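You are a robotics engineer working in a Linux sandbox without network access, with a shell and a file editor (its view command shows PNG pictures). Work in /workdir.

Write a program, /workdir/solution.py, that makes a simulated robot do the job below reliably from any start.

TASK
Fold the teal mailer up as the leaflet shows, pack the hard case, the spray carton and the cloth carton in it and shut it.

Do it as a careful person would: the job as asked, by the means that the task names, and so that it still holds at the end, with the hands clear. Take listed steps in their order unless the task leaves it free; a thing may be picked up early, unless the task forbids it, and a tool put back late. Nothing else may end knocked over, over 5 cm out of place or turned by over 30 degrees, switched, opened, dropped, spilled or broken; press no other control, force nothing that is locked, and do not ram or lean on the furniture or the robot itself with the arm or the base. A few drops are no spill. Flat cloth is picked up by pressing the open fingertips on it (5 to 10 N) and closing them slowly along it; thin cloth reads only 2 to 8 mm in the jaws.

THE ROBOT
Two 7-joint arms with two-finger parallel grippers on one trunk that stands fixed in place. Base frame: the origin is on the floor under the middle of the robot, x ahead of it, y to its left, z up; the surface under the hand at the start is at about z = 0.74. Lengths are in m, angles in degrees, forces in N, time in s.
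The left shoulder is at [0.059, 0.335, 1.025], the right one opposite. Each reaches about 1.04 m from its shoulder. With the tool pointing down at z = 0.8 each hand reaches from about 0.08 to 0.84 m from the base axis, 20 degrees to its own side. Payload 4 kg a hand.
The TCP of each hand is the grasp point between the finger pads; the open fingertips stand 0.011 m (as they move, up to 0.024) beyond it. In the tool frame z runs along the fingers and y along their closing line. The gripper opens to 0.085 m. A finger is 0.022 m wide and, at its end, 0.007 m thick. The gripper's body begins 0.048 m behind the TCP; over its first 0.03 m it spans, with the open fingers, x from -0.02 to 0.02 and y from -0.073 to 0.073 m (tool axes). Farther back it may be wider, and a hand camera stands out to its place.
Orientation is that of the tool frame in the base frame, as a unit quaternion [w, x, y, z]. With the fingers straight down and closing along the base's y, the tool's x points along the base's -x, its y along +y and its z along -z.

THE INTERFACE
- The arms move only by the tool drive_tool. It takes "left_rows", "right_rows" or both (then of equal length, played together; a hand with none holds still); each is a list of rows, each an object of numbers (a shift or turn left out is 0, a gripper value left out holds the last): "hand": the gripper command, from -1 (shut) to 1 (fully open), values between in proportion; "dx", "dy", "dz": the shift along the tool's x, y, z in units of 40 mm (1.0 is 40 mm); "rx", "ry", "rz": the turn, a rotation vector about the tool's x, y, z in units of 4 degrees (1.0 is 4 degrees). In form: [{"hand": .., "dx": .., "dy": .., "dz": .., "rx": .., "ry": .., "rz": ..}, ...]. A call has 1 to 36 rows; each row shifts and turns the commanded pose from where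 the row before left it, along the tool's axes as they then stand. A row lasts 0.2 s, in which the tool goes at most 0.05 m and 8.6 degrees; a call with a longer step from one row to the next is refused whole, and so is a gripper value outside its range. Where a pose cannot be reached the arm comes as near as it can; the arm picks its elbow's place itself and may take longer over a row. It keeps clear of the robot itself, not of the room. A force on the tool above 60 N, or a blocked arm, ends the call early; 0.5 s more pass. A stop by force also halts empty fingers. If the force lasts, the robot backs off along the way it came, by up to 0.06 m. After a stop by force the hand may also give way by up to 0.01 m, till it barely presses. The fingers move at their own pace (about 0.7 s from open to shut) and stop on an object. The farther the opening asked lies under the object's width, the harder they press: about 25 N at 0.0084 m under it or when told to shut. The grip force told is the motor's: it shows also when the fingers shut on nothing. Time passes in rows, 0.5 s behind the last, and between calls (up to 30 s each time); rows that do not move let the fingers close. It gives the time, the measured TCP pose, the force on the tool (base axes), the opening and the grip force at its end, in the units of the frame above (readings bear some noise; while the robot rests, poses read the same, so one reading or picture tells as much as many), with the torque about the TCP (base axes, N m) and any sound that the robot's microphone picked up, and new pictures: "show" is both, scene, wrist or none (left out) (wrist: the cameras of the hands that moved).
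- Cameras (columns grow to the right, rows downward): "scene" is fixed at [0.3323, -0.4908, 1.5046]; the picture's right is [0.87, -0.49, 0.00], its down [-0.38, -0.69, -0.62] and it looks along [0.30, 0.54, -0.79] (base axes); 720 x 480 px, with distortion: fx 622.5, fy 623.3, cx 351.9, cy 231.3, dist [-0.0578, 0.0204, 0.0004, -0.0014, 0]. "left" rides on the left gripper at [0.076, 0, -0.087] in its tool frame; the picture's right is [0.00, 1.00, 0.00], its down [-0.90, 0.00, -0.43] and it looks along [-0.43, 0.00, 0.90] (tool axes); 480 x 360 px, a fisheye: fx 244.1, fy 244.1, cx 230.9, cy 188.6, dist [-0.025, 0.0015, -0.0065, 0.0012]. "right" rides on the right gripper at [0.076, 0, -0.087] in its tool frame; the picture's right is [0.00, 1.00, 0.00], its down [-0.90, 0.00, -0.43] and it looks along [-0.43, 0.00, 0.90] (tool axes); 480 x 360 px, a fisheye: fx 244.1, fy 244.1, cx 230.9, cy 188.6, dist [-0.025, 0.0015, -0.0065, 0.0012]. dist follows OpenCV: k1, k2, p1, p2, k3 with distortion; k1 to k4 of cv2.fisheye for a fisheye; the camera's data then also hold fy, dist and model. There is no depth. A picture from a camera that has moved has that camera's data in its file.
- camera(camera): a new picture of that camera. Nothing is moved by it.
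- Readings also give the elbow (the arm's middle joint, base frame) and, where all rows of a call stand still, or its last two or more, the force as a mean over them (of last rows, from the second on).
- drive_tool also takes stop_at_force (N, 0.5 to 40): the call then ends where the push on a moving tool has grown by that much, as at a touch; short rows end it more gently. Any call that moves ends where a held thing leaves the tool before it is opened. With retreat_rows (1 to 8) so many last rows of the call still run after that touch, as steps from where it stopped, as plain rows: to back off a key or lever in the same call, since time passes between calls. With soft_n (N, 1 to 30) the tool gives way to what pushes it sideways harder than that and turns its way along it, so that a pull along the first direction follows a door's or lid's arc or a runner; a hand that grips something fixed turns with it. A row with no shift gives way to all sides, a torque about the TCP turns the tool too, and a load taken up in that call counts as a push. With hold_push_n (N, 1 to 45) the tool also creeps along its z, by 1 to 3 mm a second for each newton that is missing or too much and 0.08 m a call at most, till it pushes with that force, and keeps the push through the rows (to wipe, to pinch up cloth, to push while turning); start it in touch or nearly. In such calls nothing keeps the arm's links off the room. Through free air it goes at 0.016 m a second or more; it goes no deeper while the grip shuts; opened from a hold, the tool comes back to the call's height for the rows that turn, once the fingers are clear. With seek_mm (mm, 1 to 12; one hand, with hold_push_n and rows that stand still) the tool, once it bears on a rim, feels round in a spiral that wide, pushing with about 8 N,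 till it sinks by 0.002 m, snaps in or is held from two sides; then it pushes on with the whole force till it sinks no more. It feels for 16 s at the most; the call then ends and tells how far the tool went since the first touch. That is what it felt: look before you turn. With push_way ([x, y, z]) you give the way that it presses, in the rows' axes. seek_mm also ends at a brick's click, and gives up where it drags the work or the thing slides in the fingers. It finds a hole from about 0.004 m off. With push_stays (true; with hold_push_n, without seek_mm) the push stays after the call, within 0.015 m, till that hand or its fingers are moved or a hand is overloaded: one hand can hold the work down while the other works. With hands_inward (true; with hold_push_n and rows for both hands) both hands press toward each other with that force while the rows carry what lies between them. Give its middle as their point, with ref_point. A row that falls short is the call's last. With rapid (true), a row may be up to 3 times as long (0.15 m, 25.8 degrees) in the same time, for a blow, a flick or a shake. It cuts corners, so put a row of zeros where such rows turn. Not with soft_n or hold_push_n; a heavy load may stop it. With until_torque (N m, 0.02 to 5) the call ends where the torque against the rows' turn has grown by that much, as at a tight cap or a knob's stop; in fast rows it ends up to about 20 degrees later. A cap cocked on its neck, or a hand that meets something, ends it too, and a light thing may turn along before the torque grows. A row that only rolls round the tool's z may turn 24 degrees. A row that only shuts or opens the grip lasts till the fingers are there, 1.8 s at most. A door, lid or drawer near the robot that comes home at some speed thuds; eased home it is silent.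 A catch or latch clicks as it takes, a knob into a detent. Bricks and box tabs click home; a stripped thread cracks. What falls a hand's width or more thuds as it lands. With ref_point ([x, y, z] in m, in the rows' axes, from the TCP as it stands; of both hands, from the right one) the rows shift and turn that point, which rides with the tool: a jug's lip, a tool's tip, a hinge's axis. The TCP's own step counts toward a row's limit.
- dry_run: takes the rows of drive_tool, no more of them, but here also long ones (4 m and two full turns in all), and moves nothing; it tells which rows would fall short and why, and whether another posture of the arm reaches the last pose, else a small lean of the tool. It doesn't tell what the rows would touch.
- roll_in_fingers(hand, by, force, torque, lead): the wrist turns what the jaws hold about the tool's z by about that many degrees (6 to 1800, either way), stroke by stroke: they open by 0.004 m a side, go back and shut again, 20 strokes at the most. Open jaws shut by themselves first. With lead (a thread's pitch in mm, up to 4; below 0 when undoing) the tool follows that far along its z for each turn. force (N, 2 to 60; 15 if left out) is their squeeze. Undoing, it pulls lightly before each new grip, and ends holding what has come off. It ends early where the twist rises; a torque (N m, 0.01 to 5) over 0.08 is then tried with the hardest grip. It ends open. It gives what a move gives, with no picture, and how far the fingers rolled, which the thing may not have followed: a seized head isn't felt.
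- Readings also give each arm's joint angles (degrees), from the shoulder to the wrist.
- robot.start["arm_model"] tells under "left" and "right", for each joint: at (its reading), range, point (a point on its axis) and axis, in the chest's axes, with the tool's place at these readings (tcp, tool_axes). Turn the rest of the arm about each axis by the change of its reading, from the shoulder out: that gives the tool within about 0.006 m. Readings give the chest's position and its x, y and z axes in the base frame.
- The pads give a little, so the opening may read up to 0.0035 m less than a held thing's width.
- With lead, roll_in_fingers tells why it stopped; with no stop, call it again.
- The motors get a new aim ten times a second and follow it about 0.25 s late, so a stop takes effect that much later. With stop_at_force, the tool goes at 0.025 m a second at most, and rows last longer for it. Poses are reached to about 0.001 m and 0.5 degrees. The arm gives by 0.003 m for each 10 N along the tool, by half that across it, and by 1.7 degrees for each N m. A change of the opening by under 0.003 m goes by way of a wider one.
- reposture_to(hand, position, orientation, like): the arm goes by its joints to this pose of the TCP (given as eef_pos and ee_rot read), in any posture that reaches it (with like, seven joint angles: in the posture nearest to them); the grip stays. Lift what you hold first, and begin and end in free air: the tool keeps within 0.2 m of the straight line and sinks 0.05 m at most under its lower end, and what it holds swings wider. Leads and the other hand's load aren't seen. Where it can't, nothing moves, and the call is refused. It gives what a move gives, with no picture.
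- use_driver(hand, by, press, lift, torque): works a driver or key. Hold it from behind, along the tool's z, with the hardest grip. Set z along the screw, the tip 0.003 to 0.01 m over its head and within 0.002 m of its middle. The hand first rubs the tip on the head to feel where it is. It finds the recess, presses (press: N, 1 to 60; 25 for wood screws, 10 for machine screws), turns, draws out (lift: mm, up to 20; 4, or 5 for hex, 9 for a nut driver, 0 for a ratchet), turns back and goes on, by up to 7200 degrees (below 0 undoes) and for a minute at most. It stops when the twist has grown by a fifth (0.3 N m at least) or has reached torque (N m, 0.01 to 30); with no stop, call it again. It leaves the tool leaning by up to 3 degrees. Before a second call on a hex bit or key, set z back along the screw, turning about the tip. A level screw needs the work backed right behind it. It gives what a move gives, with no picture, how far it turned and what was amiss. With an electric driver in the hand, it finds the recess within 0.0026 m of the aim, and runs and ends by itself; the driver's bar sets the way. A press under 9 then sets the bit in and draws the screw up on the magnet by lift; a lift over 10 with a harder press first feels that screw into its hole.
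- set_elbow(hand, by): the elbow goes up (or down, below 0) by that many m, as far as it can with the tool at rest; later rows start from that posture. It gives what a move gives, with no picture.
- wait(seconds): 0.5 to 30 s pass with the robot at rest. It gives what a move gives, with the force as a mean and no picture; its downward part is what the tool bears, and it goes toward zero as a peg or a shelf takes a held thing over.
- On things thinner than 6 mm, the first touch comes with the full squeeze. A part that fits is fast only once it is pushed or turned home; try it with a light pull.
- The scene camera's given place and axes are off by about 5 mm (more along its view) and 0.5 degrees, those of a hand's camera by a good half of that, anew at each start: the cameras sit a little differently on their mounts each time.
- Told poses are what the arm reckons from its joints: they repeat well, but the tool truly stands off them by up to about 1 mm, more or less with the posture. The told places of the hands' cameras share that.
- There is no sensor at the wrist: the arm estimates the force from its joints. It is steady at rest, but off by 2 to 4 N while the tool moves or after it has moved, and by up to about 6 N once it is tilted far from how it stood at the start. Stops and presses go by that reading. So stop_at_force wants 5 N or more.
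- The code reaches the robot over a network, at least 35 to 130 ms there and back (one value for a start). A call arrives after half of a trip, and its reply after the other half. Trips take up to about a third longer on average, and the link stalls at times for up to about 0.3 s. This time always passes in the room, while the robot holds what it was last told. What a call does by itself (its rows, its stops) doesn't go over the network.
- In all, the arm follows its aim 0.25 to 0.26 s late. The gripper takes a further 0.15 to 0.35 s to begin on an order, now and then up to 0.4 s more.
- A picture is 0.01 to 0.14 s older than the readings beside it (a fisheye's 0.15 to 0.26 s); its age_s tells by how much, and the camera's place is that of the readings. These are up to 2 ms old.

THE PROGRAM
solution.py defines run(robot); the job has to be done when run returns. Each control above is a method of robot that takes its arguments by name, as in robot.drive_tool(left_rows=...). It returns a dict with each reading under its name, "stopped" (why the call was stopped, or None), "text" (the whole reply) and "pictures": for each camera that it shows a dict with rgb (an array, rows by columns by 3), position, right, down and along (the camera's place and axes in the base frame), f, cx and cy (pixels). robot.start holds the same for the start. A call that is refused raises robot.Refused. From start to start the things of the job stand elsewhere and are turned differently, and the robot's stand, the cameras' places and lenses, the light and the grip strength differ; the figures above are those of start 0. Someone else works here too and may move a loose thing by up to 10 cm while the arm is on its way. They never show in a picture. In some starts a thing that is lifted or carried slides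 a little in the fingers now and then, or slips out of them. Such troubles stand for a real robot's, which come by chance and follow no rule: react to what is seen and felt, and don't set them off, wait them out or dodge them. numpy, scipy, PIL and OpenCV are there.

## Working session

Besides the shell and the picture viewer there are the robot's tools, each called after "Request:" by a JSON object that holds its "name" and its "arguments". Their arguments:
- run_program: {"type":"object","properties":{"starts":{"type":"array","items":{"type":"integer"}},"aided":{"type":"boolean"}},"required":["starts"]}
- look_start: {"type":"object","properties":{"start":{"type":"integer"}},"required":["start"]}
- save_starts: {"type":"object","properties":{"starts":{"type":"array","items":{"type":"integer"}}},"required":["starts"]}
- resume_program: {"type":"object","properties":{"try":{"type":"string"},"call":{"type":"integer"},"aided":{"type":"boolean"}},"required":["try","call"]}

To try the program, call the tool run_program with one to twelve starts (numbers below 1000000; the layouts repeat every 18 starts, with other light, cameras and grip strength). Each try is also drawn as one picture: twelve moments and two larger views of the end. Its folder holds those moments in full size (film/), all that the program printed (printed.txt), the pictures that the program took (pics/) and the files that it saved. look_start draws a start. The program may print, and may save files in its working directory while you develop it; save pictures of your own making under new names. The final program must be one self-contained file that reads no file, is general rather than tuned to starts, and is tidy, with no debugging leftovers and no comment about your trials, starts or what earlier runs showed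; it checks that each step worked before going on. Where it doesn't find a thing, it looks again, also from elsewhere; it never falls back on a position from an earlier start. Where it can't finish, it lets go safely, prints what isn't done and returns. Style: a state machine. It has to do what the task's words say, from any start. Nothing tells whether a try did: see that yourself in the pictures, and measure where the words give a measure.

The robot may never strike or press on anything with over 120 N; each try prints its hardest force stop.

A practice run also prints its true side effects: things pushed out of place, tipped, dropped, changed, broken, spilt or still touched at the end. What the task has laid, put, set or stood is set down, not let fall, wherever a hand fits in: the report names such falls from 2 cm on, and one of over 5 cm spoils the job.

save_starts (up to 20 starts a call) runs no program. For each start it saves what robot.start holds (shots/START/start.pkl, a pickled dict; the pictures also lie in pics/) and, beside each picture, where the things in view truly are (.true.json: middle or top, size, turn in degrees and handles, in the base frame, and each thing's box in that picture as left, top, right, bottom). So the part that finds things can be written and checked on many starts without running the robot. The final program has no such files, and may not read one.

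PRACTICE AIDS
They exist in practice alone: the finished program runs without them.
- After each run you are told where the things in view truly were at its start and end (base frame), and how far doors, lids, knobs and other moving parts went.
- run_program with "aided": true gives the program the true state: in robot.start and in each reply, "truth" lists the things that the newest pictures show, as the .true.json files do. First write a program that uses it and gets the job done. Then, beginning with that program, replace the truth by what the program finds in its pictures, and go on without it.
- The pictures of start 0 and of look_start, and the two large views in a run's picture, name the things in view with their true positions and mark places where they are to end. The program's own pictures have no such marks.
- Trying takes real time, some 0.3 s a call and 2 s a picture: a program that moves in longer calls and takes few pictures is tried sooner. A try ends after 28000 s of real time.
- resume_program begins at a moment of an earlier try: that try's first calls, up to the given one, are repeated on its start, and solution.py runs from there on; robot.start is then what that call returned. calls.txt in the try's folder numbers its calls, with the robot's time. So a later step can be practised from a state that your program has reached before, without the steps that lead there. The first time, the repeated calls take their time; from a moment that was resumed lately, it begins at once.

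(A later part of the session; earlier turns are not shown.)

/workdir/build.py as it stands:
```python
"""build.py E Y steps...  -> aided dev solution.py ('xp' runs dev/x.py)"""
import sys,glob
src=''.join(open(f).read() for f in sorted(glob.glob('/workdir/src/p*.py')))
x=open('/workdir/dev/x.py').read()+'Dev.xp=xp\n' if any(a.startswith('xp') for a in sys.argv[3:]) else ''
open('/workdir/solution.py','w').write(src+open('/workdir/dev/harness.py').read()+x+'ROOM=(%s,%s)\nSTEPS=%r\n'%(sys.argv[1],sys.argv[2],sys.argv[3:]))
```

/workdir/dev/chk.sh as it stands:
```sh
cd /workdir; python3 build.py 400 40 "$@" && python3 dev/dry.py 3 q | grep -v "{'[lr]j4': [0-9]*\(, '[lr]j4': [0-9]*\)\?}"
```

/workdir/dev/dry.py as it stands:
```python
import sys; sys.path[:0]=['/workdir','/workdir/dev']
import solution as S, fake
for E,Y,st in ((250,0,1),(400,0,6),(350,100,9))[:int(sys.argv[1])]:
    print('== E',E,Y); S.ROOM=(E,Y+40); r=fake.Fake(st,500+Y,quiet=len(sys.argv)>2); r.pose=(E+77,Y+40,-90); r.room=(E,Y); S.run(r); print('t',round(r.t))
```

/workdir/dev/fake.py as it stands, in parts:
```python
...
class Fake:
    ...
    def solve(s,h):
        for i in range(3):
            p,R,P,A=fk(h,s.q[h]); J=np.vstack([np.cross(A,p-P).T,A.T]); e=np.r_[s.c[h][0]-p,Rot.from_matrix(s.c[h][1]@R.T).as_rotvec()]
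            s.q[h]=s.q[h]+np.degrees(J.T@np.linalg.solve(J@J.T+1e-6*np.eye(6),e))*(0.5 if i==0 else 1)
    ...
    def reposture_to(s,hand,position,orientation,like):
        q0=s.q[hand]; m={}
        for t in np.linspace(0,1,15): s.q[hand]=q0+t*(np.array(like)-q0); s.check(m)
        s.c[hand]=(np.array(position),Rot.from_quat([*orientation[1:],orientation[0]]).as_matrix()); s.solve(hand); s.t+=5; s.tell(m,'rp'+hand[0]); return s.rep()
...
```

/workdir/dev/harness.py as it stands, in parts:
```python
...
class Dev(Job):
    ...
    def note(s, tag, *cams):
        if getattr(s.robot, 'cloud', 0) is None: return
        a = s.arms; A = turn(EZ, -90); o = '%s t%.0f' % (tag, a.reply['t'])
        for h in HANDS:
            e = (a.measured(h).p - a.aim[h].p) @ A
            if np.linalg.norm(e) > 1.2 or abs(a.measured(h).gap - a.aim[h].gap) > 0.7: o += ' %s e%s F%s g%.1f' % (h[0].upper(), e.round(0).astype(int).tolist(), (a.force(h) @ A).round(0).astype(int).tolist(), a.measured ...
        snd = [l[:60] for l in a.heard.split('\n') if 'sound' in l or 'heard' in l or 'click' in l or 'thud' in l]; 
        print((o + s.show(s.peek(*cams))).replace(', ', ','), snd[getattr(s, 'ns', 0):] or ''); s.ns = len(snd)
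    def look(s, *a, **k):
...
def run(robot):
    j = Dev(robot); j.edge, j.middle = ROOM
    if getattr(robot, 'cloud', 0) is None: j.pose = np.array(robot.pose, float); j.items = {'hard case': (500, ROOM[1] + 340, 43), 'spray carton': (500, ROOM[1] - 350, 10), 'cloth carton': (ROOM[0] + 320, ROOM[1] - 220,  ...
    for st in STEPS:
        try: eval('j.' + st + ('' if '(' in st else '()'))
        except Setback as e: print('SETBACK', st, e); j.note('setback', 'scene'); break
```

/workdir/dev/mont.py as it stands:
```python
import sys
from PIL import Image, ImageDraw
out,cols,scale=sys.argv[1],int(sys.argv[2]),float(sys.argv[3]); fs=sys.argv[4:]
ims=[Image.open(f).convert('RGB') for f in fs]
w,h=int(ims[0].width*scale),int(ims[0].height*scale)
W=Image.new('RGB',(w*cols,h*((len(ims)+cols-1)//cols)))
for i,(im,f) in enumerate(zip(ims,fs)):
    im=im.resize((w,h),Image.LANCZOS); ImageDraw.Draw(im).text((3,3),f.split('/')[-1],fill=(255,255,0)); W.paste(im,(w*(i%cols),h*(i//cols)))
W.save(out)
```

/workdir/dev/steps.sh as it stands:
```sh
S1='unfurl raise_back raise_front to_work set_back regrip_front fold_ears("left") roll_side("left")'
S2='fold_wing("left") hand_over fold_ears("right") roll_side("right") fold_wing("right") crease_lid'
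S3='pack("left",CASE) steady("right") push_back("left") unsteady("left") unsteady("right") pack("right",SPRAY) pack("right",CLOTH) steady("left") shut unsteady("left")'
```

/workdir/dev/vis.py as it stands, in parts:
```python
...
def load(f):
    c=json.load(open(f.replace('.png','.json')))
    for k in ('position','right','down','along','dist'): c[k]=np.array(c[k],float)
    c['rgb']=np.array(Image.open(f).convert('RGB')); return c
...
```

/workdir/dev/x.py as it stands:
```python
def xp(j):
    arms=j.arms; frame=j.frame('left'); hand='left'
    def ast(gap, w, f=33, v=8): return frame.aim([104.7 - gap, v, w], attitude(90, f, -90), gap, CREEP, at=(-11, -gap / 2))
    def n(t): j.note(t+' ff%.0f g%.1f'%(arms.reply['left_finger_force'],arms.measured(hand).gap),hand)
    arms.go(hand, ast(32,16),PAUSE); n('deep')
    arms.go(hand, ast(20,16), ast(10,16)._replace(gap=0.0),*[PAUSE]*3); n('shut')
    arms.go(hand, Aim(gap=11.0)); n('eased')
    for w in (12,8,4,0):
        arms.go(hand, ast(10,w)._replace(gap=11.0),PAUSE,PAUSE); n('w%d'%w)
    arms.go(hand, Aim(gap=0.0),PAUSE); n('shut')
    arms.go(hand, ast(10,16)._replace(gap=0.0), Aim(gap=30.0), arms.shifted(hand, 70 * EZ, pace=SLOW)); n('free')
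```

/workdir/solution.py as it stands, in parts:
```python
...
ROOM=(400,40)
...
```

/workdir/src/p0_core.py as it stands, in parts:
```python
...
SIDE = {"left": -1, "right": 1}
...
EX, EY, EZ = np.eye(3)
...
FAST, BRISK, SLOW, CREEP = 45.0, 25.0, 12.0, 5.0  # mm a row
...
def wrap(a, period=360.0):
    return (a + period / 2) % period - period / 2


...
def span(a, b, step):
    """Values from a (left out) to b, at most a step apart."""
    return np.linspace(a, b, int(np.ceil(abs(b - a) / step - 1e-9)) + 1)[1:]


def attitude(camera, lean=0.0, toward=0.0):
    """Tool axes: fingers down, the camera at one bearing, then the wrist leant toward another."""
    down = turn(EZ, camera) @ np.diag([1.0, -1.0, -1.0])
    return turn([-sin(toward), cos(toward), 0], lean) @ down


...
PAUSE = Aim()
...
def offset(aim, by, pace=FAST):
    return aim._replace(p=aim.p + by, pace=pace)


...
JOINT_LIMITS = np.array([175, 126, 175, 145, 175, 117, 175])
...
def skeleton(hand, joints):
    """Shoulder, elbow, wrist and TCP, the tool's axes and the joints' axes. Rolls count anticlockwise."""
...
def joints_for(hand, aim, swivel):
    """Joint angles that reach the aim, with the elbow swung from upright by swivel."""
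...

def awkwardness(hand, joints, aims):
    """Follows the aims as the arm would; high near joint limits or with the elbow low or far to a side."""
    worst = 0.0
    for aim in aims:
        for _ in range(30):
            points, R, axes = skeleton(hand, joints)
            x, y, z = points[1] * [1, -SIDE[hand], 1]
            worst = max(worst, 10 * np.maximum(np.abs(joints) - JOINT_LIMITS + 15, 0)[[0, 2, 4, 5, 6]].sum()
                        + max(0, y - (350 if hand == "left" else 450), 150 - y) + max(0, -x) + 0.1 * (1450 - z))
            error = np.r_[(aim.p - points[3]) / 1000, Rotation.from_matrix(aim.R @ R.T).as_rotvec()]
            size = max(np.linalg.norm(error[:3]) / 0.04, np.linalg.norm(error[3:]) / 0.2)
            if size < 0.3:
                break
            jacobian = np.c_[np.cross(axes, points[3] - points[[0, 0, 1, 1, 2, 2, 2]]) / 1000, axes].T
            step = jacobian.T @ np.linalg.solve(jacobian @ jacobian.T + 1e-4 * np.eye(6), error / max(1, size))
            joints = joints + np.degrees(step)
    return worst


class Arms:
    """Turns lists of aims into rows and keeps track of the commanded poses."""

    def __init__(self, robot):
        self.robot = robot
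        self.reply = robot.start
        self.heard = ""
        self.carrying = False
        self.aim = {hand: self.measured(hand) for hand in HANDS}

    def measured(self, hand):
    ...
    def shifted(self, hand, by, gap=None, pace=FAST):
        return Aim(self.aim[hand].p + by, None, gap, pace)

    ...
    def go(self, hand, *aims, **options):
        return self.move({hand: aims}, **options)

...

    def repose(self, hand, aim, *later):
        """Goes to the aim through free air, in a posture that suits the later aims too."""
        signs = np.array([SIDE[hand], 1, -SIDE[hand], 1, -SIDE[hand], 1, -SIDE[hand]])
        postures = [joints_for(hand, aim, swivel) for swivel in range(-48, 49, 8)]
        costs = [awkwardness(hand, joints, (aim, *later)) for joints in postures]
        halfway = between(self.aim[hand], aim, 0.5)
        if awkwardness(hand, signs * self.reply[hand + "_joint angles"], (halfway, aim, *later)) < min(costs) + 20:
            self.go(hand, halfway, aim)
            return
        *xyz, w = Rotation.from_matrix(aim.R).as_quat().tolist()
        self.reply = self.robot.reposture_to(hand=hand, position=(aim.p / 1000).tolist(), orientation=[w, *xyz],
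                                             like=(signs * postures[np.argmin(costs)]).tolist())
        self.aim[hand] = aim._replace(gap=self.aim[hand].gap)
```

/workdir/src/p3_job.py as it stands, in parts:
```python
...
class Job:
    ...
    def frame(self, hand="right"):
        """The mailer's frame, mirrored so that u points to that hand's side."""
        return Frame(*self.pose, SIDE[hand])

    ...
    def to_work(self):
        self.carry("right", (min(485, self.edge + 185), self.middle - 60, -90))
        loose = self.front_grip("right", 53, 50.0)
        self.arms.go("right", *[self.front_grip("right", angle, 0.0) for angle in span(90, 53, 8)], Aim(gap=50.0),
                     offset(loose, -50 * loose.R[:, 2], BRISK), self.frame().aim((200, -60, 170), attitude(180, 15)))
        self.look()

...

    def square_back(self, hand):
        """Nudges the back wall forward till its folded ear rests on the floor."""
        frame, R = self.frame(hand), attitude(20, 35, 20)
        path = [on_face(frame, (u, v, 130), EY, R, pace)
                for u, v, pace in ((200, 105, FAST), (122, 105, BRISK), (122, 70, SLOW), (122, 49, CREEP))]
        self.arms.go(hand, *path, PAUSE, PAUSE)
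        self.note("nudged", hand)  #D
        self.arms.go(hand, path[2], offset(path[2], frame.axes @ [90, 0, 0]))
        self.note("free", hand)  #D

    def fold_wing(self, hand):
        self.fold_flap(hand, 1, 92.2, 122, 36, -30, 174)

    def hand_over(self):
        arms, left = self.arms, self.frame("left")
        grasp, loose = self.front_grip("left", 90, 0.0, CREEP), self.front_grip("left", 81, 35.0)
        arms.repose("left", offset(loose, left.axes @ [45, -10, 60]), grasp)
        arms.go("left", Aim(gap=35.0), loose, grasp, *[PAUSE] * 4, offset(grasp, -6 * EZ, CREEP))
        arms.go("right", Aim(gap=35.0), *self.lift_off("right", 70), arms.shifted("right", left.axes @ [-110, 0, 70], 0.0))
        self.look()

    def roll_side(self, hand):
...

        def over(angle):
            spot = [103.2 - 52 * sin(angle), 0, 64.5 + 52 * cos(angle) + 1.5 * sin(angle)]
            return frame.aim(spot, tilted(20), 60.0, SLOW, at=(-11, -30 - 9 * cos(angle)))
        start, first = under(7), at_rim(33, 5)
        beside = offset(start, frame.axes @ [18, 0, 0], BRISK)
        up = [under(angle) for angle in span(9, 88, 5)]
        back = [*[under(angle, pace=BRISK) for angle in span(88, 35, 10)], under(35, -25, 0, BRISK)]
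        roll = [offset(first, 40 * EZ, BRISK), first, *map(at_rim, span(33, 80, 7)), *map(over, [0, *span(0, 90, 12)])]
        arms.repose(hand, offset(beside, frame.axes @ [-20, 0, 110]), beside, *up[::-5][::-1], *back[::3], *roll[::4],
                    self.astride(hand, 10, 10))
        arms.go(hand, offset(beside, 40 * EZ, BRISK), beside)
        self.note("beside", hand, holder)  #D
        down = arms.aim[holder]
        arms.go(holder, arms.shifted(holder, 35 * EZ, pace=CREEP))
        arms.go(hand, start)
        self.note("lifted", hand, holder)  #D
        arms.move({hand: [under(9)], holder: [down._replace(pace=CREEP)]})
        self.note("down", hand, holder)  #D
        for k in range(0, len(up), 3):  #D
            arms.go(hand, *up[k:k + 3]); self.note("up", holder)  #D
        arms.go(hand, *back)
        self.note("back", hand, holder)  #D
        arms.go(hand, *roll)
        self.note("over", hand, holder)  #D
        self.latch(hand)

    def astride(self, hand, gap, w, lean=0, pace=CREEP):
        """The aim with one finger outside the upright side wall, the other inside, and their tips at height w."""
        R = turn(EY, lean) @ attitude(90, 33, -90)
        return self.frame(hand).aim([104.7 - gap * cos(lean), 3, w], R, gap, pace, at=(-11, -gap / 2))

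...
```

Request:
{"name": "resume_program", "arguments": {"try": "032_start6", "call": 70, "aided": true}}

```text
start 6: the program ran to its end; ended at 227 s after 44 calls; force stops 0; side effects: mo box front is still touched; picture: runs/037_start6/film.png
truly, at the start (base frame, m): teal mailer middle [0.55, -0.012, 0.741], turned -74.0 degrees; hard case middle [0.498, 0.383, 0.757], turned 43.0 degrees; teal mailer inside top [0.554, -0.01, 0.743], turned -74.0 degrees; spray carton middle [0.504, -0.275, 0.751], turned 76.0 degrees; cloth carton middle [0.727, -0.183, 0.749], turned -158.0 degrees; teal mailer left inner wall middle [0.492, 0.184, 0.741], turned to 0.0 degrees (shut 90.0, open 0.0); teal mailer left wall top middle [0.502, 0.151, 0.741], turned to 0.0 degrees (shut 90.0, open 0.0); teal mailer left back ear middle [0.598, 0.133, 0.741], turned to 0.0 degrees (shut 90.0, open 0.0); teal mailer left outer wall middle [0.512, 0.118, 0.741], turned to -0.0 degrees (shut 90.0, open 0.0); teal mailer left lid wing middle [0.685, 0.148, 0.741], turned to 0.0 degrees (shut 90.0, open 0.0); teal mailer right front ear middle [0.502, -0.156, 0.741], turned to -0.0 degrees (shut 90.0, open 0.0); teal mailer right wall top middle [0.598, -0.175, 0.741], turned to 0.0 degrees (shut 90.0, open 0.0); teal mailer right outer wall middle [0.588, -0.141, 0.741], turned to -0.0 degrees (shut 90.0, open 0.0); teal mailer right inner wall middle [0.608, -0.207, 0.741], turned to 0.0 degrees (shut 90.0, open 0.0); teal mailer front wall middle [0.466, -0.036, 0.741], turned to 0.0 degrees (shut 90.0, open 0.0); teal mailer left front ear middle [0.431, 0.084, 0.741], turned to -0.0 degrees (shut 90.0, open 0.0)
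truly, at the end (base frame, m): teal mailer middle [0.516, -0.029, 0.741], turned -91.0 degrees; hard case middle [0.498, 0.383, 0.757], turned 43.0 degrees; teal mailer inside top [0.52, -0.029, 0.743], turned -91.0 degrees; spray carton middle [0.509, -0.312, 0.751], turned 74.0 degrees; cloth carton middle [0.727, -0.183, 0.749], turned -158.0 degrees; teal mailer front wall middle [0.459, -0.028, 0.773], turned to 89.2 degrees (shut 90.0, open 0.0); teal mailer right front ear middle [0.456, -0.153, 0.772], turned to -1.0 degrees (shut 90.0, open 0.0); teal mailer right outer wall middle [0.514, -0.164, 0.742], turned to 0.7 degrees (shut 90.0, open 0.0); teal mailer left wall top middle [0.517, 0.071, 0.806], turned to 71.7 degrees (shut 90.0, open 0.0); teal mailer left lid wing middle [0.587, 0.085, 0.859], turned to 6.0 degrees (shut 90.0, open 0.0); teal mailer back wall middle [0.576, -0.03, 0.773], turned to 82.7 degrees (shut 90.0, open 0.0); teal mailer left front ear middle [0.486, 0.072, 0.772], turned to 89.5 degrees (shut 90.0, open 0.0); teal mailer left outer wall middle [0.517, 0.074, 0.773], turned to 89.8 degrees (shut 90.0, open 0.0); teal mailer left inner wall middle [0.517, 0.067, 0.776], turned to 107.3 degrees (shut 90.0, open 0.0); teal mailer right wall top middle [0.513, -0.199, 0.742], turned to 0.1 degrees (shut 90.0, open 0.0); teal mailer left back ear middle [0.553, 0.071, 0.775], turned to 89.5 degrees (shut 90.0, open 0.0)
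truly, parts that move: teal mailer left inner wall turns from 90 (shut) to 0 (open) degrees: 0 at the start, 0 to 110.9 on the way, 107.3 at the end; teal mailer left wall top turns from 90 (shut) to 0 (open) degrees: 0 at the start, 0 to 72 on the way, 71.7 at the end; teal mailer left back ear turns from 90 (shut) to 0 (open) degrees: 0 at the start, 0 to 90.2 on the way, 89.5 at the end; teal mailer left outer wall turns from 90 (shut) to 0 (open) degrees: -0 at the start, -0 to 90.4 on the way, 89.8 at the end; teal mailer left lid wing turns from 90 (shut) to 0 (open) degrees: 0 at the start, 0 to 6 on the way, 6 at the end; teal mailer right front ear turns from 90 (shut) to 0 (open) degrees: -0 at the start, -1.1 to -0 on the way, -1 at the end; teal mailer right wall top turns from 90 (shut) to 0 (open) degrees: 0 at the start, 0 to 0.1 on the way, 0.1 at the end; teal mailer right outer wall turns from 90 (shut) to 0 (open) degrees: -0 at the start, -0.1 to 0.7 on the way, 0.7 at the end
look t178 M [515,-28,741] -91 0 BW86 FW90
nudged t183 R e[0,0,6] F[-1,1,12] g3.2 M [516,-28,741] -91 0 BW92 LBE90 LFE85 RBE-44 
free t184 L e[1,0,1] F[0,-2,2] g0.0 R e[0,0,6] F[0,0,12] g3.2 M [516,-28,741] -91 0  
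beside t192 R e[0,0,6] F[-1,0,11] g2.7 M [516,-28,741] -91 0  
lifted t195 R e[1,-1,0] F[0,1,1] g2.7 M [512,-30,756] -91 14 FW75 
down t197 R e[1,0,6] F[2,-1,14] g2.7 M [515,-29,741] -91 0 FW90 LIW2 LOW6 LWT3 
up t199 R e[1,0,6] F[2,-1,14] g2.7 M [515,-29,741] -91 0 LIW7 LOW15 LWT8 
up t200 R e[1,0,6] F[1,-1,14] g2.7 M [515,-29,741] -91 0 LIW9 LOW29 LWT10 
up t202 R e[1,0,6] F[2,-1,14] g2.7 M [515,-29,741] -91 0 LOW45 
up t203 R e[1,0,6] F[2,-1,14] g2.7 M [515,-29,741] -91 0 LFE87 LIW7 LOW61 LWT7 
up t205 R e[1,0,6] F[1,0,13] g2.7 M [516,-30,741] -91 0 BW82 LLW6 LOW77 
up t206 R e[1,0,6] F[2,0,12] g2.7 M [516,-30,741] -91 0 LFE89 LOW82 
back t209 R e[1,0,6] F[2,0,13] g2.7 M [516,-30,741] -91 0 LIW1 LOW38 LWT1 RBE-39 
over t215 R e[1,0,6] F[1,0,13] g2.7 M [516,-30,741] -91 0 LIW25 LOW90 LWT66 
astride t218 R e[1,0,6] F[1,0,13] g2.7 M [516,-30,741] -91 0 LIW88 LWT72 
squeezed t220 L e[2,0,-1] F[2,-1,0] g9.2 R e[1,0,6] F[1,1,12] g2.7 M [516,-29,742] -91 0 LIW111 LWT69 
pressed t223 L e[1,0,7] F[0,-3,15] g9.2 R e[1,0,6] F[0,1,12] g2.7 M [516,-29,741] -91 0  
side done t227 R e[1,0,6] F[0,1,12] g2.7 M [516,-29,741] -91 0 LIW107 LWT72 
SETBACK clicks(2) no click
setback t227 R e[1,0,6] F[0,1,12] g2.7 M [516,-29,741] -91 0
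```

```bash
cd /workdir/runs/037_start6/pics && ls *right.png | tr '\n' ' '; F=($(ls *right.png)); python3 ../../../dev/mont.py /tmp/m.png 3 1.0 ${F[1]} ${F[2]} ${F[3]} ${F[4]} ${F[8]} ${F[9]}
```

```text
097_right.png 106_right.png 110_right.png 113_right.png 115_right.png 117_right.png 120_right.png 122_right.png 124_right.png 126_right.png 129_right.png 133_right.png 
```

View /tmp/m.png

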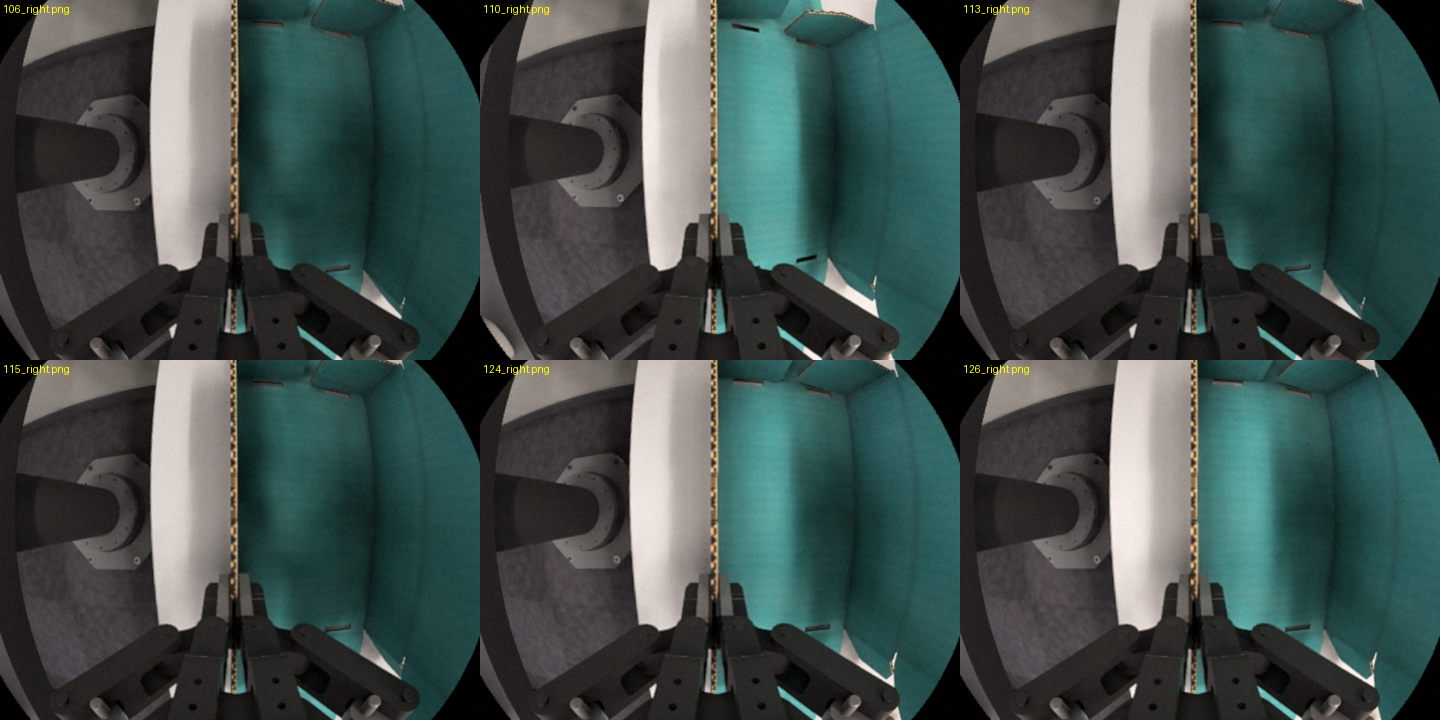

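```bash
cd /workdir && ls runs/037_start6/film; python3 dev/mont.py /tmp/m.png 3 1.0 runs/032_start6/pics/$(ls runs/032_start6/pics | grep left.png | sed -n 13p) runs/032_start6/film/07_199s.png runs/037_start6/film/05*.png runs/037_start6/film/06*.png runs/032_start6/pics/$(ls runs/032_start6/pics | grep left.png | sed -n 14p) runs/032_start6/pics/$(ls runs/032_start6/pics | grep scene.png | sed -n 1p)
```

```text
00_178s.png
01_190s.png
02_190s.png
03_200s.png
04_200s.png
05_215s.png
06_215s.png
07_227s.png
08_227s.png
09_227s.png
10_227s.png
11_227s.png
```

View /tmp/m.png

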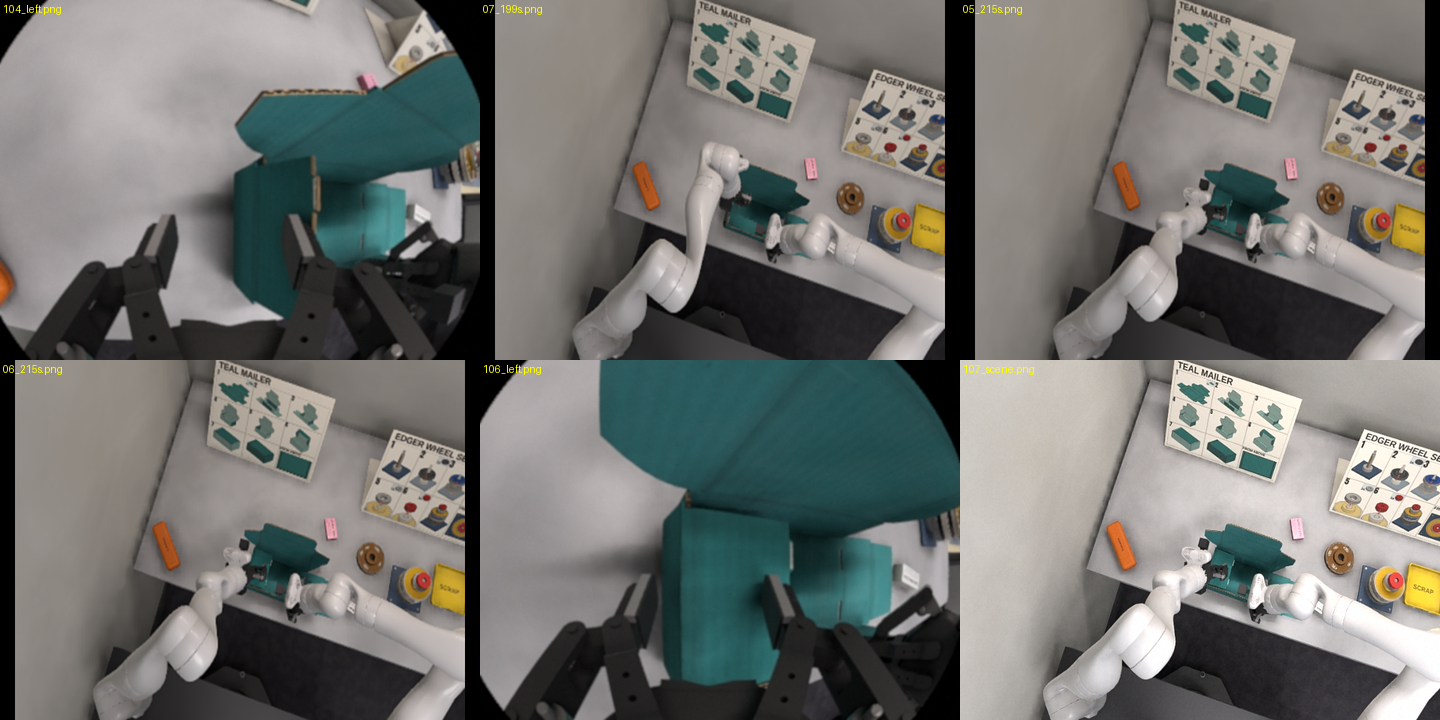

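```bash
cd /workdir && python3 - <<'E'
s=open('src/p3_job.py').read()
s=s.replace('''        for k in range(0, len(up), 3):  #D
            arms.go(hand, *up[k:k + 3]); self.note("up", holder)  #D
        arms.go(hand, *back)
        self.note("back", hand, holder)  #D
        arms.go(hand, *roll)
        self.note("over", hand, holder)  #D
''','''        arms.go(hand, *up, *back)
        self.note("back", hand, holder)  #D
        self.square_back(hand)
        arms.repose(hand, offset(first, 60 * EZ), *roll[::4], self.astride(hand, 10, 10))
        arms.go(hand, *roll[:5])
        for k in range(5, len(roll), 2):  #D
            arms.go(hand, *roll[k:k + 2]); self.note("roll", hand)  #D
''')
s=s.replace('''        self.note("beside", hand, holder)  #D
''','').replace('''        self.note("lifted", hand, holder)  #D
''','').replace('''        self.note("down", hand, holder)  #D
''','')
s=s.replace("(122, 49, CREEP)","(122, 57, CREEP)").replace("((200, 105, FAST)","((220, 60, FAST), (200, 105, FAST)").replace("path[2], offset(path[2], frame.axes @ [90, 0, 0]))","path[2], path[1], path[0])")
s=s.replace('''*back[::3], *roll[::4],
                    self.astride(hand, 10, 10))''','''*back[::3])''')
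open('src/p3_job.py','w').write(s)
E
python3 build.py 400 40 look 'holding("right",6)' 'roll_side("left")' 'clicks(2)' 'fold_wing("left")' hand_over 'park("right",SPRAY,470,-400,0)' 'fold_ears("right")' 'roll_side("right")' 'clicks(4)' 'fold_wing("right")' crease_lid
```

```text
(no output)
```

Request:
{"name": "resume_program", "arguments": {"try": "032_start6", "call": 70, "aided": true}}

```text
start 6: the program ran to its end; ended at 210 s after 16 calls; force stops 0; side effects: mo box front is still touched; picture: runs/038_start6/film.png
truly, at the start (base frame, m): teal mailer middle [0.55, -0.012, 0.741], turned -74.0 degrees; hard case middle [0.498, 0.383, 0.757], turned 43.0 degrees; teal mailer inside top [0.554, -0.01, 0.743], turned -74.0 degrees; spray carton middle [0.504, -0.275, 0.751], turned 76.0 degrees; cloth carton middle [0.727, -0.183, 0.749], turned -158.0 degrees; teal mailer left inner wall middle [0.492, 0.184, 0.741], turned to 0.0 degrees (shut 90.0, open 0.0); teal mailer left wall top middle [0.502, 0.151, 0.741], turned to 0.0 degrees (shut 90.0, open 0.0); teal mailer left back ear middle [0.598, 0.133, 0.741], turned to 0.0 degrees (shut 90.0, open 0.0); teal mailer left outer wall middle [0.512, 0.118, 0.741], turned to -0.0 degrees (shut 90.0, open 0.0); teal mailer left lid wing middle [0.685, 0.148, 0.741], turned to 0.0 degrees (shut 90.0, open 0.0); teal mailer right front ear middle [0.502, -0.156, 0.741], turned to -0.0 degrees (shut 90.0, open 0.0); teal mailer right wall top middle [0.598, -0.175, 0.741], turned to 0.0 degrees (shut 90.0, open 0.0); teal mailer right outer wall middle [0.588, -0.141, 0.741], turned to -0.0 degrees (shut 90.0, open 0.0); teal mailer right inner wall middle [0.608, -0.207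, 0.741], turned to 0.0 degrees (shut 90.0, open 0.0); teal mailer front wall middle [0.466, -0.036, 0.741], turned to 0.0 degrees (shut 90.0, open 0.0); teal mailer left front ear middle [0.431, 0.084, 0.741], turned to -0.0 degrees (shut 90.0, open 0.0)
truly, at the end (base frame, m): teal mailer middle [0.516, -0.028, 0.742], turned -91.0 degrees; hard case middle [0.498, 0.383, 0.757], turned 43.0 degrees; teal mailer inside top [0.52, -0.028, 0.743], turned -91.0 degrees; spray carton middle [0.508, -0.312, 0.751], turned 74.0 degrees; cloth carton middle [0.727, -0.183, 0.749], turned -158.0 degrees; teal mailer front wall middle [0.459, -0.028, 0.773], turned to 88.9 degrees (shut 90.0, open 0.0); teal mailer right front ear middle [0.457, -0.152, 0.772], turned to -1.0 degrees (shut 90.0, open 0.0); teal mailer left inner wall middle [0.519, 0.157, 0.8], turned to 1.3 degrees (shut 90.0, open 0.0); teal mailer right outer wall middle [0.514, -0.163, 0.742], turned to 0.6 degrees (shut 90.0, open 0.0); teal mailer left wall top middle [0.518, 0.13, 0.779], turned to 1.3 degrees (shut 90.0, open 0.0); teal mailer back wall middle [0.574, -0.029, 0.773], turned to 88.0 degrees (shut 90.0, open 0.0); teal mailer right wall top middle [0.514, -0.198, 0.742], turned to 0.1 degrees (shut 90.0, open 0.0); teal mailer lid middle [0.578, -0.029, 0.859], turned to -0.7 degrees (shut 90.0, open 0.0); teal mailer right lid wing middle [0.576, -0.144, 0.86], turned to 0.0 degrees (shut 90.0, open 0.0); teal mailer right back ear middle [0.588, -0.148, 0.771], turned to -41.3 degrees (shut 90.0, open 0.0); teal mailer left lid wing middle [0.577, 0.086, 0.86], turned to 6.3 degrees (shut 90.0, open 0.0)
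truly, parts that move: teal mailer left inner wall turns from 90 (shut) to 0 (open) degrees: 0 at the start, 0 to 2.5 on the way, 1.3 at the end; teal mailer left wall top turns from 90 (shut) to 0 (open) degrees: 0 at the start, 0 to 2.9 on the way, 1.3 at the end; teal mailer left back ear turns from 90 (shut) to 0 (open) degrees: 0 at the start, 0 to 90.2 on the way, 90.1 at the end; teal mailer left outer wall turns from 90 (shut) to 0 (open) degrees: -0 at the start, -0 to 35 on the way, 34.6 at the end; teal mailer left lid wing turns from 90 (shut) to 0 (open) degrees: 0 at the start, 0 to 6.3 on the way, 6.3 at the end; teal mailer right front ear turns from 90 (shut) to 0 (open) degrees: -0 at the start, -1.1 to -0 on the way, -1 at the end; teal mailer right wall top turns from 90 (shut) to 0 (open) degrees: 0 at the start, 0 to 0.1 on the way, 0.1 at the end; teal mailer right outer wall turns from 90 (shut) to 0 (open) degrees: -0 at the start, -0.2 to 0.7 on the way, 0.6 at the end
look t178 M [515,-28,741] -91 0 BW86 FW90
back t198 R e[1,0,6] F[1,-1,13] g2.7 M [516,-29,741] -91 0 BW82 LLW6 LOW35 RBE-41 
nudged t203 R e[1,0,6] F[1,-1,13] g2.7 M [516,-29,741] -91 0 BW88 LBE90 
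free t206 R e[1,0,6] F[1,0,13] g2.7 M [516,-29,741] -91 0 LFE85 
SETBACK roll_side("left") stopped in row 12 (left hand): the arm was blocked (upper arm on something outside); the commanded pose is now the measured one
setback t210 R e[0,0,6] F[-2,0,2] g2.7 M [516,-28,742] -91 0
```

```bash
cd /workdir && . dev/steps.sh; python3 build.py 400 40 $S1; python3 dev/dry.py 2 | sed -n '/== E 400/,$p' | tail -26; cat dev/kin.py; python3 -c "
import pickle;d=pickle.load(open('shots/6/start.pkl','rb'));print(d['arm_model']['left'])"
```

```text
 35 t135.0 fold_flap        L500  l    l sw -3 j7 -52 r sw 49 j7  11 
 36 t136.0 fold_flap        L496  l    l sw -3 j7 -52 r sw 49 j7  11 
 37 t141.4 fold_flap        L497  l    l sw  0 j7 -47 r sw 49 j7  11 
 38 t148.8 fold_flap        L500  l    l sw -3 j7 -51 r sw 49 j7  11 
 39 t153.8 roll_side        L553  rpl  l sw -7 j7  44 r sw 49 j7  11 
 40 t155.4 roll_side        L554  l    l sw -6 j7  60 r sw 49 j7  11 
 41 t157.4 roll_side        L556  r    l sw -6 j7  60 r sw 51 j7  14 
 42 t158.4 roll_side        L557  l    l sw -5 j7  59 r sw 51 j7  14 
 43 t160.4 roll_side        L558  lr   l sw -6 j7  59 r sw 49 j7  11 
 44 t167.0 roll_side        L559  l    l sw -6 j7  47 r sw 49 j7  11 
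 45 t172.2 square_back      L512  l    l sw-19 j7 -46 r sw 49 j7  11 
 46 t174.0 square_back      L514  l    l sw-21 j7 -38 r sw 49 j7  11 
 47 t179.0 roll_side        L562  rpl  l sw 25 j7-159 r sw 49 j7  11 {'wall': -78, 'lj4': 7}
 48 t180.8 roll_side        L563  l    l sw 27 j7-160 r sw 49 j7  11 {'lj4': 6, 'wall': -59}
 49 t181.8 roll_side        L565  l    l sw 24 j7-161 r sw 49 j7  11 {'lj4': 8, 'wall': 4}
 50 t182.8 roll_side        L565  l    l sw 22 j7-161 r sw 49 j7  11 {'lj4': 10}
 51 t184.0 roll_side        L565  l    l sw 19 j7-159 r sw 49 j7  11 
 52 t185.0 roll_side        L565  l    l sw 20 j7-159 r sw 49 j7  11 
 53 t186.0 roll_side        L565  l    l sw 21 j7-161 r sw 49 j7  11 
 54 t187.0 roll_side        L565  l    l sw 23 j7-162 r sw 49 j7  11 
 55 t187.8 roll_side        L565  l    l sw 25 j7-163 r sw 49 j7  11 
 56 t190.6 latch            L576  l    l sw 17 j7-142 r sw 49 j7  11 
 57 t192.8 latch            L579  l    l sw 17 j7-144 r sw 49 j7  11 
 58 t195.0 latch            L581  l    l sw 18 j7-146 r sw 49 j7  11 
 59 t198.2 latch            L583  l    l sw 12 j7 -96 r sw 49 j7  11 {'hh': 16}
t 198
import numpy as np, pickle
from scipy.spatial.transform import Rotation as Rot
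AM=pickle.load(open('/workdir/shots/1/start.pkl','rb'))['arm_model']
CH=np.array([0,0,1.025])
def rod(a,t):
    K=np.array([[0,-a[2],a[1]],[a[2],0,-a[0]],[-a[1],a[0],0]]); return np.eye(3)+np.sin(t)*K+(1-np.cos(t))*K@K
def fk(h,q):
    m=AM[h]; R=np.eye(3); t=np.zeros(3); P=[];A=[]
    for i in range(7):
        a=np.array(m['axis'][i]); a/=np.linalg.norm(a); p=np.array(m['point'][i])
        P.append(R@p+t+CH); A.append(R@a)
        Ri=rod(a,np.radians(q[i]-m['at'][i])); t=t+R@(p-Ri@p); R=R@Ri
    return R@np.array(m['tcp'])+t+CH, R@np.array(m['tool_axes']).T, np.array(P), np.array(A)
def swivel(h,q):
    _,_,P,_=fk(h,q); s,e,w=P[1],P[3],P[5]; n=(w-s)/np.linalg.norm(w-s)
    up=np.array([0,0,1.])-n*n[2]; up/=np.linalg.norm(up); o=np.cross(up,n)*(1 if h=='left' else -1)
    return np.degrees(np.arctan2((e-s)@o,(e-s)@up)),w
{'at': [-11.36, 34.73, -32.44, 77.65, 18.61, 72.85, 158.13], 'range': [[-175.0, 175.0], [-126.0, 126.0], [-175.0, 175.0], [2.0, 145.0], [-175.0, 175.0], [-117.0, 117.0], [-175.0, 175.0]], 'point': [[0.06, 0.33, -0.1284], [0.0589, 0.3353, 0.0], [0.1752, 0.3651, 0.1729], [0.291, 0.3829, 0.3478], [0.4742, 0.3028, 0.2884], [0.5681, 0.2649, 0.2573], [0.5681, 0.2646, 0.0899]], 'axis': [[0.0, 0.0, -1.0], [-0.1969, 0.9804, 0.0], [0.5585, 0.1122, 0.8219], [0.266, 0.9143, -0.3056], [0.8869, -0.3563, -0.2939], [0.3726, 0.928, -0.0006], [0.0006, -0.001, -1.0]], 'slides': [False, False, False, False, False, False, False], 'tcp': [0.5682, 0.2644, -0.0522], 'tool_axes': [[-1.0, 0.0001, -0.0006], [0.0001, 1.0, -0.001], [0.0006, -0.001, -1.0]]}
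```

View /workdir/runs/038_start6/film/11_210s.png

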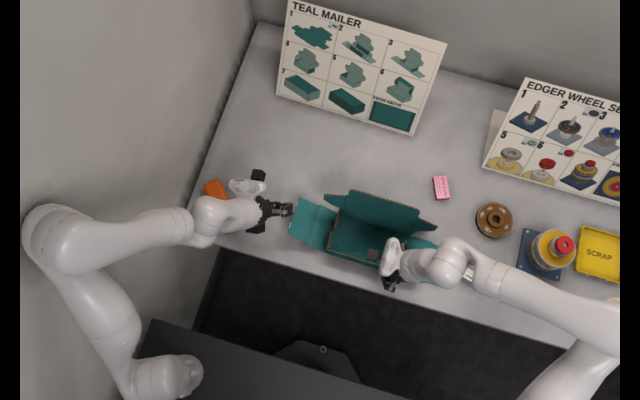

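```bash
cd /workdir && python3 - <<'E'
s=open('src/p0_core.py').read()
a=s.index('def awkwardness('); b=s.index('class Arms')
s=s[:a]+'''def strain(hand, joints, points, room):
    """High near a joint's limit, with the wrist straight, or with the elbow low, near the wall or far inward."""
    x, y, z = points[1] * [1, -SIDE[hand], 1]
    outward = y - (room if hand == "left" else 560)
    return (8 * np.maximum(np.abs(joints) - JOINT_LIMITS + 15, 0)[[0, 2, 4, 5, 6]].sum()
            + 3 * max(0, 10 - abs(joints[5])) + 0.1 * (1450 - z)
            + 20 * max(0, outward + 100) + 0.5 * max(0, outward + 170) + max(0, 130 - y) + max(0, -x))


def awkwardness(hand, joints, aims, room, enough=np.inf):
    """The worst strain as the arm follows the aims from these joint angles."""
    worst = 0.0
    for aim in aims:
        for _ in range(30):
            points, R, axes = skeleton(hand, joints)
            worst = max(worst, strain(hand, joints, points, room))
            if worst > enough:
                return worst
            error = np.r_[(aim.p - points[3]) / 1000, cv2.Rodrigues(aim.R @ R.T)[0].ravel()]
            size = max(np.linalg.norm(error[:3]) / 0.025, np.linalg.norm(error[3:]) / 0.1)
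            if size < 0.3:
                break
            jacobian = np.c_[np.cross(axes, points[3] - points[[0, 0, 1, 1, 2, 2, 2]]) / 1000, axes].T
            step = jacobian.T @ np.linalg.solve(jacobian @ jacobian.T + 1e-5 * np.eye(6), error / max(1, size))
            joints = joints + np.degrees(step)
    return worst


def detour(hand, joints, goal, room):
    """The strain, and the tool's swing, on the way from one posture to another."""
    way = np.linspace(joints, goal, 9)
    points = np.array([skeleton(hand, q)[0] for q in way])
    swing = np.linalg.norm(points[:, 3] - np.linspace(points[0, 3], points[-1, 3], 9), axis=1).max()
    return max(strain(hand, q, p, room) for q, p in zip(way[2:], points[2:])), 3 * max(0, swing - 45)


'''+s[b:]
a=s.index('    def repose(')
s=s[:a]+'''    def repose(self, hand, aim, *later):
        """Goes to the aim through free air, in a posture that suits the later aims too."""
        signs = np.array([SIDE[hand], 1, -SIDE[hand], 1, -SIDE[hand], 1, -SIDE[hand]])
        joints = signs * self.reply[hand + "_joint angles"]
        least, best = awkwardness(hand, joints, (aim, *later), self.wall, 5000) - 25, None
        for swivel in sorted(range(-64, 65, 8), key=abs) if least > 10 else ():
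            upright = joints_for(hand, aim, swivel)
            for posture in upright, wrap(upright * [1, 1, 1, 1, 1, -1, 1] + [0, 0, 0, 0, 180, 0, 180]):
                cost, swing = detour(hand, joints, posture, self.wall)
                if cost + swing < least:
                    cost = swing + max(cost, awkwardness(hand, posture, (aim, *later), self.wall, least - swing))
                    if cost < least:
                        least, best = cost, posture
        self.log("repose", hand, round(least), best is not None)  #D
        if best is None:
            self.go(hand, aim)
            return
        *xyz, w = Rotation.from_matrix(aim.R).as_quat().tolist()
        self.reply = self.robot.reposture_to(hand=hand, position=(aim.p / 1000).tolist(), orientation=[w, *xyz],
                                             like=(signs * best).tolist())
        self.aim[hand] = aim._replace(gap=self.aim[hand].gap)

    def log(self, *a):  #D
        if a[2] > 60: print(*a)  #D
'''
s=s.replace("        self.carrying = False\n","        self.carrying = False\n        self.wall = 500.0\n")
open('src/p0_core.py','w').write(s)
s=open('src/p3_job.py').read()
a=s.index('    def square_back('); b=s.index('    def fold_wing(')
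s=s[:a]+'''    def nudge(self, hand):
        """Aims that bring the back wall up square, by a light push on the lid's wing."""
        frame, R = self.frame(hand), attitude(90, 30)
        path = [frame.aim((u, v, 130), R, 0.0, pace, at=(-11, 0))
                for u, v, pace in ((200, 100, FAST), (122, 100, BRISK), (122, 72, SLOW))]
        return [*path, offset(path[-1], frame.axes @ [0, -18, 0], 3), PAUSE, *path[::-1]]

'''+s[b:]
a=s.index('        roll = [offset(first'); b=s.index('        arms.go(hand, offset(beside, 40')
s=s[:a]+'''        above = offset(first, 50 * EZ, BRISK)
        roll = [*self.nudge(hand), above, first, *map(at_rim, span(33, 80, 7)), *map(over, [0, *span(0, 90, 12)])]
        arms.repose(hand, offset(beside, frame.axes @ [-20, 0, 110]), beside, *up, *back, *roll, self.astride(hand, 10, 10))
'''+s[b:]
s=s.replace('''        self.square_back(hand)
        arms.repose(hand, offset(first, 60 * EZ), *roll[::4], self.astride(hand, 10, 10))
        arms.go(hand, *roll[:5])
        for k in range(5, len(roll), 2):  #D''','''        arms.go(hand, arms.shifted(hand, 30 * EZ), *roll[:11])
        for k in range(11, len(roll), 2):  #D''')
s=s.replace("self.middle - 60","self.middle - 85")
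s=s.replace('''[-110, 0, 70], 0.0))
        self.look()
''','''[-110, 0, 70], 0.0))
        self.look()
''')
open('src/p3_job.py','w').write(s)
s=open('dev/harness.py').read()
s=s.replace("j.edge, j.middle = ROOM","j.edge, j.middle = ROOM; j.arms.wall = ROOM[1] + 460")
open('dev/harness.py','w').write(s)
E
. dev/steps.sh; time sh dev/chk.sh $S1 $S2 | cut -c1-120
```

```text
== E 250 0
repose right 123 True
repose right 88 False
 13 t 45.4 raise_front      L477  r    l sw -3 j7 -65 r sw -5 j7 -70 {'rmast': -5}
repose right 206 True
 21 t 66.2 set_back         L445  lr   l sw -4 j7 -71 r sw-37 j7 128 {'leaf': 18}
repose right 103 TrueTraceback (most recent call last):
  File "/workdir/dev/dry.py", line 4, in <module>
    print('== E',E,Y); S.ROOM=(E,Y+40); r=fake.Fake(st,500+Y,quiet=len(sys.argv)>2); r.pose=(E+77,Y+40,-90); r.room=(E,Y); S.run(r); print('t',round(r.t))
                                                                                                                           ~~~~~^^^
  File "/workdir/solution.py", line 770, in run
    try: eval('j.' + st + ('' if '(' in st else '()'))
         ~~~~^^^^^^^^^^^^^^^^^^^^^^^^^^^^^^^^^^^^^^^^^
  File "<string>", line 1, in <module>
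  File "/workdir/solution.py", line 580, in roll_side
    arms.repose(hand, offset(beside, frame.axes @ [-20, 0, 110]), beside, *up, *back, *roll, self.astride(hand, 10, 10))
    ~~~~~~~~~~~^^^^^^^^^^^^^^^^^^^^^^^^^^^^^^^^^^^^^^^^^^^^^^^^^^^^^^^^^^^^^^^^^^^^^^^^^^^^^^^^^^^^^^^^^^^^^^^^^^^^^^^^^
  File "/workdir/solution.py", line 263, in repose
    least, best = awkwardness(hand, joints, (aim, *later), self.wall, 5000) - 25, None
                  ~~~~~~~~~~~^^^^^^^^^^^^^^^^^^^^^^^^^^^^^^^^^^^^^^^^^^^^^^
  File "/workdir/solution.py", line 160, in awkwardness
    error = np.r_[(aim.p - points[3]) / 1000, cv2.Rodrigues(aim.R @ R.T)[0].ravel()]
                   ~~~~~~^~~~~~~~~~~
TypeError: unsupported operand type(s) for -: 'NoneType' and 'float'

real	0m1.524s
user	0m1.686s
sys	0m0.036s
```

```bash
cd /workdir && sed -i 's/^    for aim in aims:\n        for _ in range(30)/X/' src/p0_core.py && python3 - <<'E'
s=open('src/p0_core.py').read()
s=s.replace("    for aim in aims:\n        for _ in range(30):","    for aim in (aim for aim in aims if aim.R is not None):\n        for _ in range(40):")
s=s.replace("        if a[2] > 60: print(*a)  #D","        import sys  #D\n        if a[2] > 60: print(*a, sys._getframe(2).f_code.co_name)  #D")
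open('src/p0_core.py','w').write(s)
E
. dev/steps.sh; time sh dev/chk.sh $S1 $S2 | cut -c1-120
```

```text
== E 250 0
repose right 123 True raise_back
repose right 88 False raise_front
 13 t 45.4 raise_front      L478  r    l sw -3 j7 -65 r sw -5 j7 -70 {'rmast': -5}
repose right 206 True set_back
 21 t 66.2 set_back         L446  lr   l sw -4 j7 -71 r sw-37 j7 128 {'leaf': 18}
repose right 103 True regrip_front
repose left 134 True roll_side
 58 t188.8 latch            L609  l    l sw -5 j7 112 r sw  0 j7 -74 {'hh': 16}
repose left 358 True fold_flap
 63 t213.2 hand_over        L551  l    l sw  7 j7-101 r sw  0 j7 -74 {'hh': 15}
repose right 78 True roll_side
 72 t254.4 roll_side        L582  r    l sw  7 j7-101 r sw-16 j7-112 {'stack': 24}
 73 t256.4 roll_side        L584  l    l sw  5 j7-103 r sw-16 j7-112 {'stack': 24}
 76 t266.0 roll_side        L587  r    l sw  7 j7-101 r sw-15 j7-124 {'rj7': 6}
 95 t321.6 crease_lid       L625  r    l sw  7 j7-101 r sw  1 j7  86 {'hh': 17}
 96 t324.6 crease_lid       L628  r    l sw  7 j7-101 r sw -6 j7  86 {'hh': 21}
t 328
== E 400 0
repose right 1441 True set_back
repose right 63 True regrip_front
repose left 134 True roll_side
 57 t191.2 latch            L609  l    l sw -5 j7 112 r sw  7 j7  93 {'hh': 16}
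repose left 358 True fold_flap
 62 t215.6 hand_over        L551  l    l sw  7 j7-101 r sw  7 j7  93 {'hh': 15}
repose right 98 True roll_side
repose right 368 True fold_flap
 94 t325.8 crease_lid       L625  r    l sw  7 j7-101 r sw  1 j7  86 {'hh': 17}
 95 t328.8 crease_lid       L628  r    l sw  7 j7-101 r sw -6 j7  86 {'hh': 21}
t 332
== E 350 100
repose right 118 True raise_front
repose left 93 True roll_side
 57 t192.2 latch            L609  l    l sw -2 j7 125 r sw 41 j7  12 {'hh': 16}
repose left 371 True fold_flap
 62 t216.6 hand_over        L551  l    l sw  7 j7 -84 r sw 41 j7  12 {'hh': 15}
repose right 155 True fold_flap
repose right 83 True roll_side
repose right 254 True fold_flap
 94 t326.8 crease_lid       L625  r    l sw  7 j7 -84 r sw -4 j7  90 {'hh': 17}
 95 t329.8 crease_lid       L628  r    l sw  7 j7 -84 r sw-22 j7  89 {'hh': 21}
t 333
real	0m9.452s
user	0m9.505s
sys	0m0.063s
```

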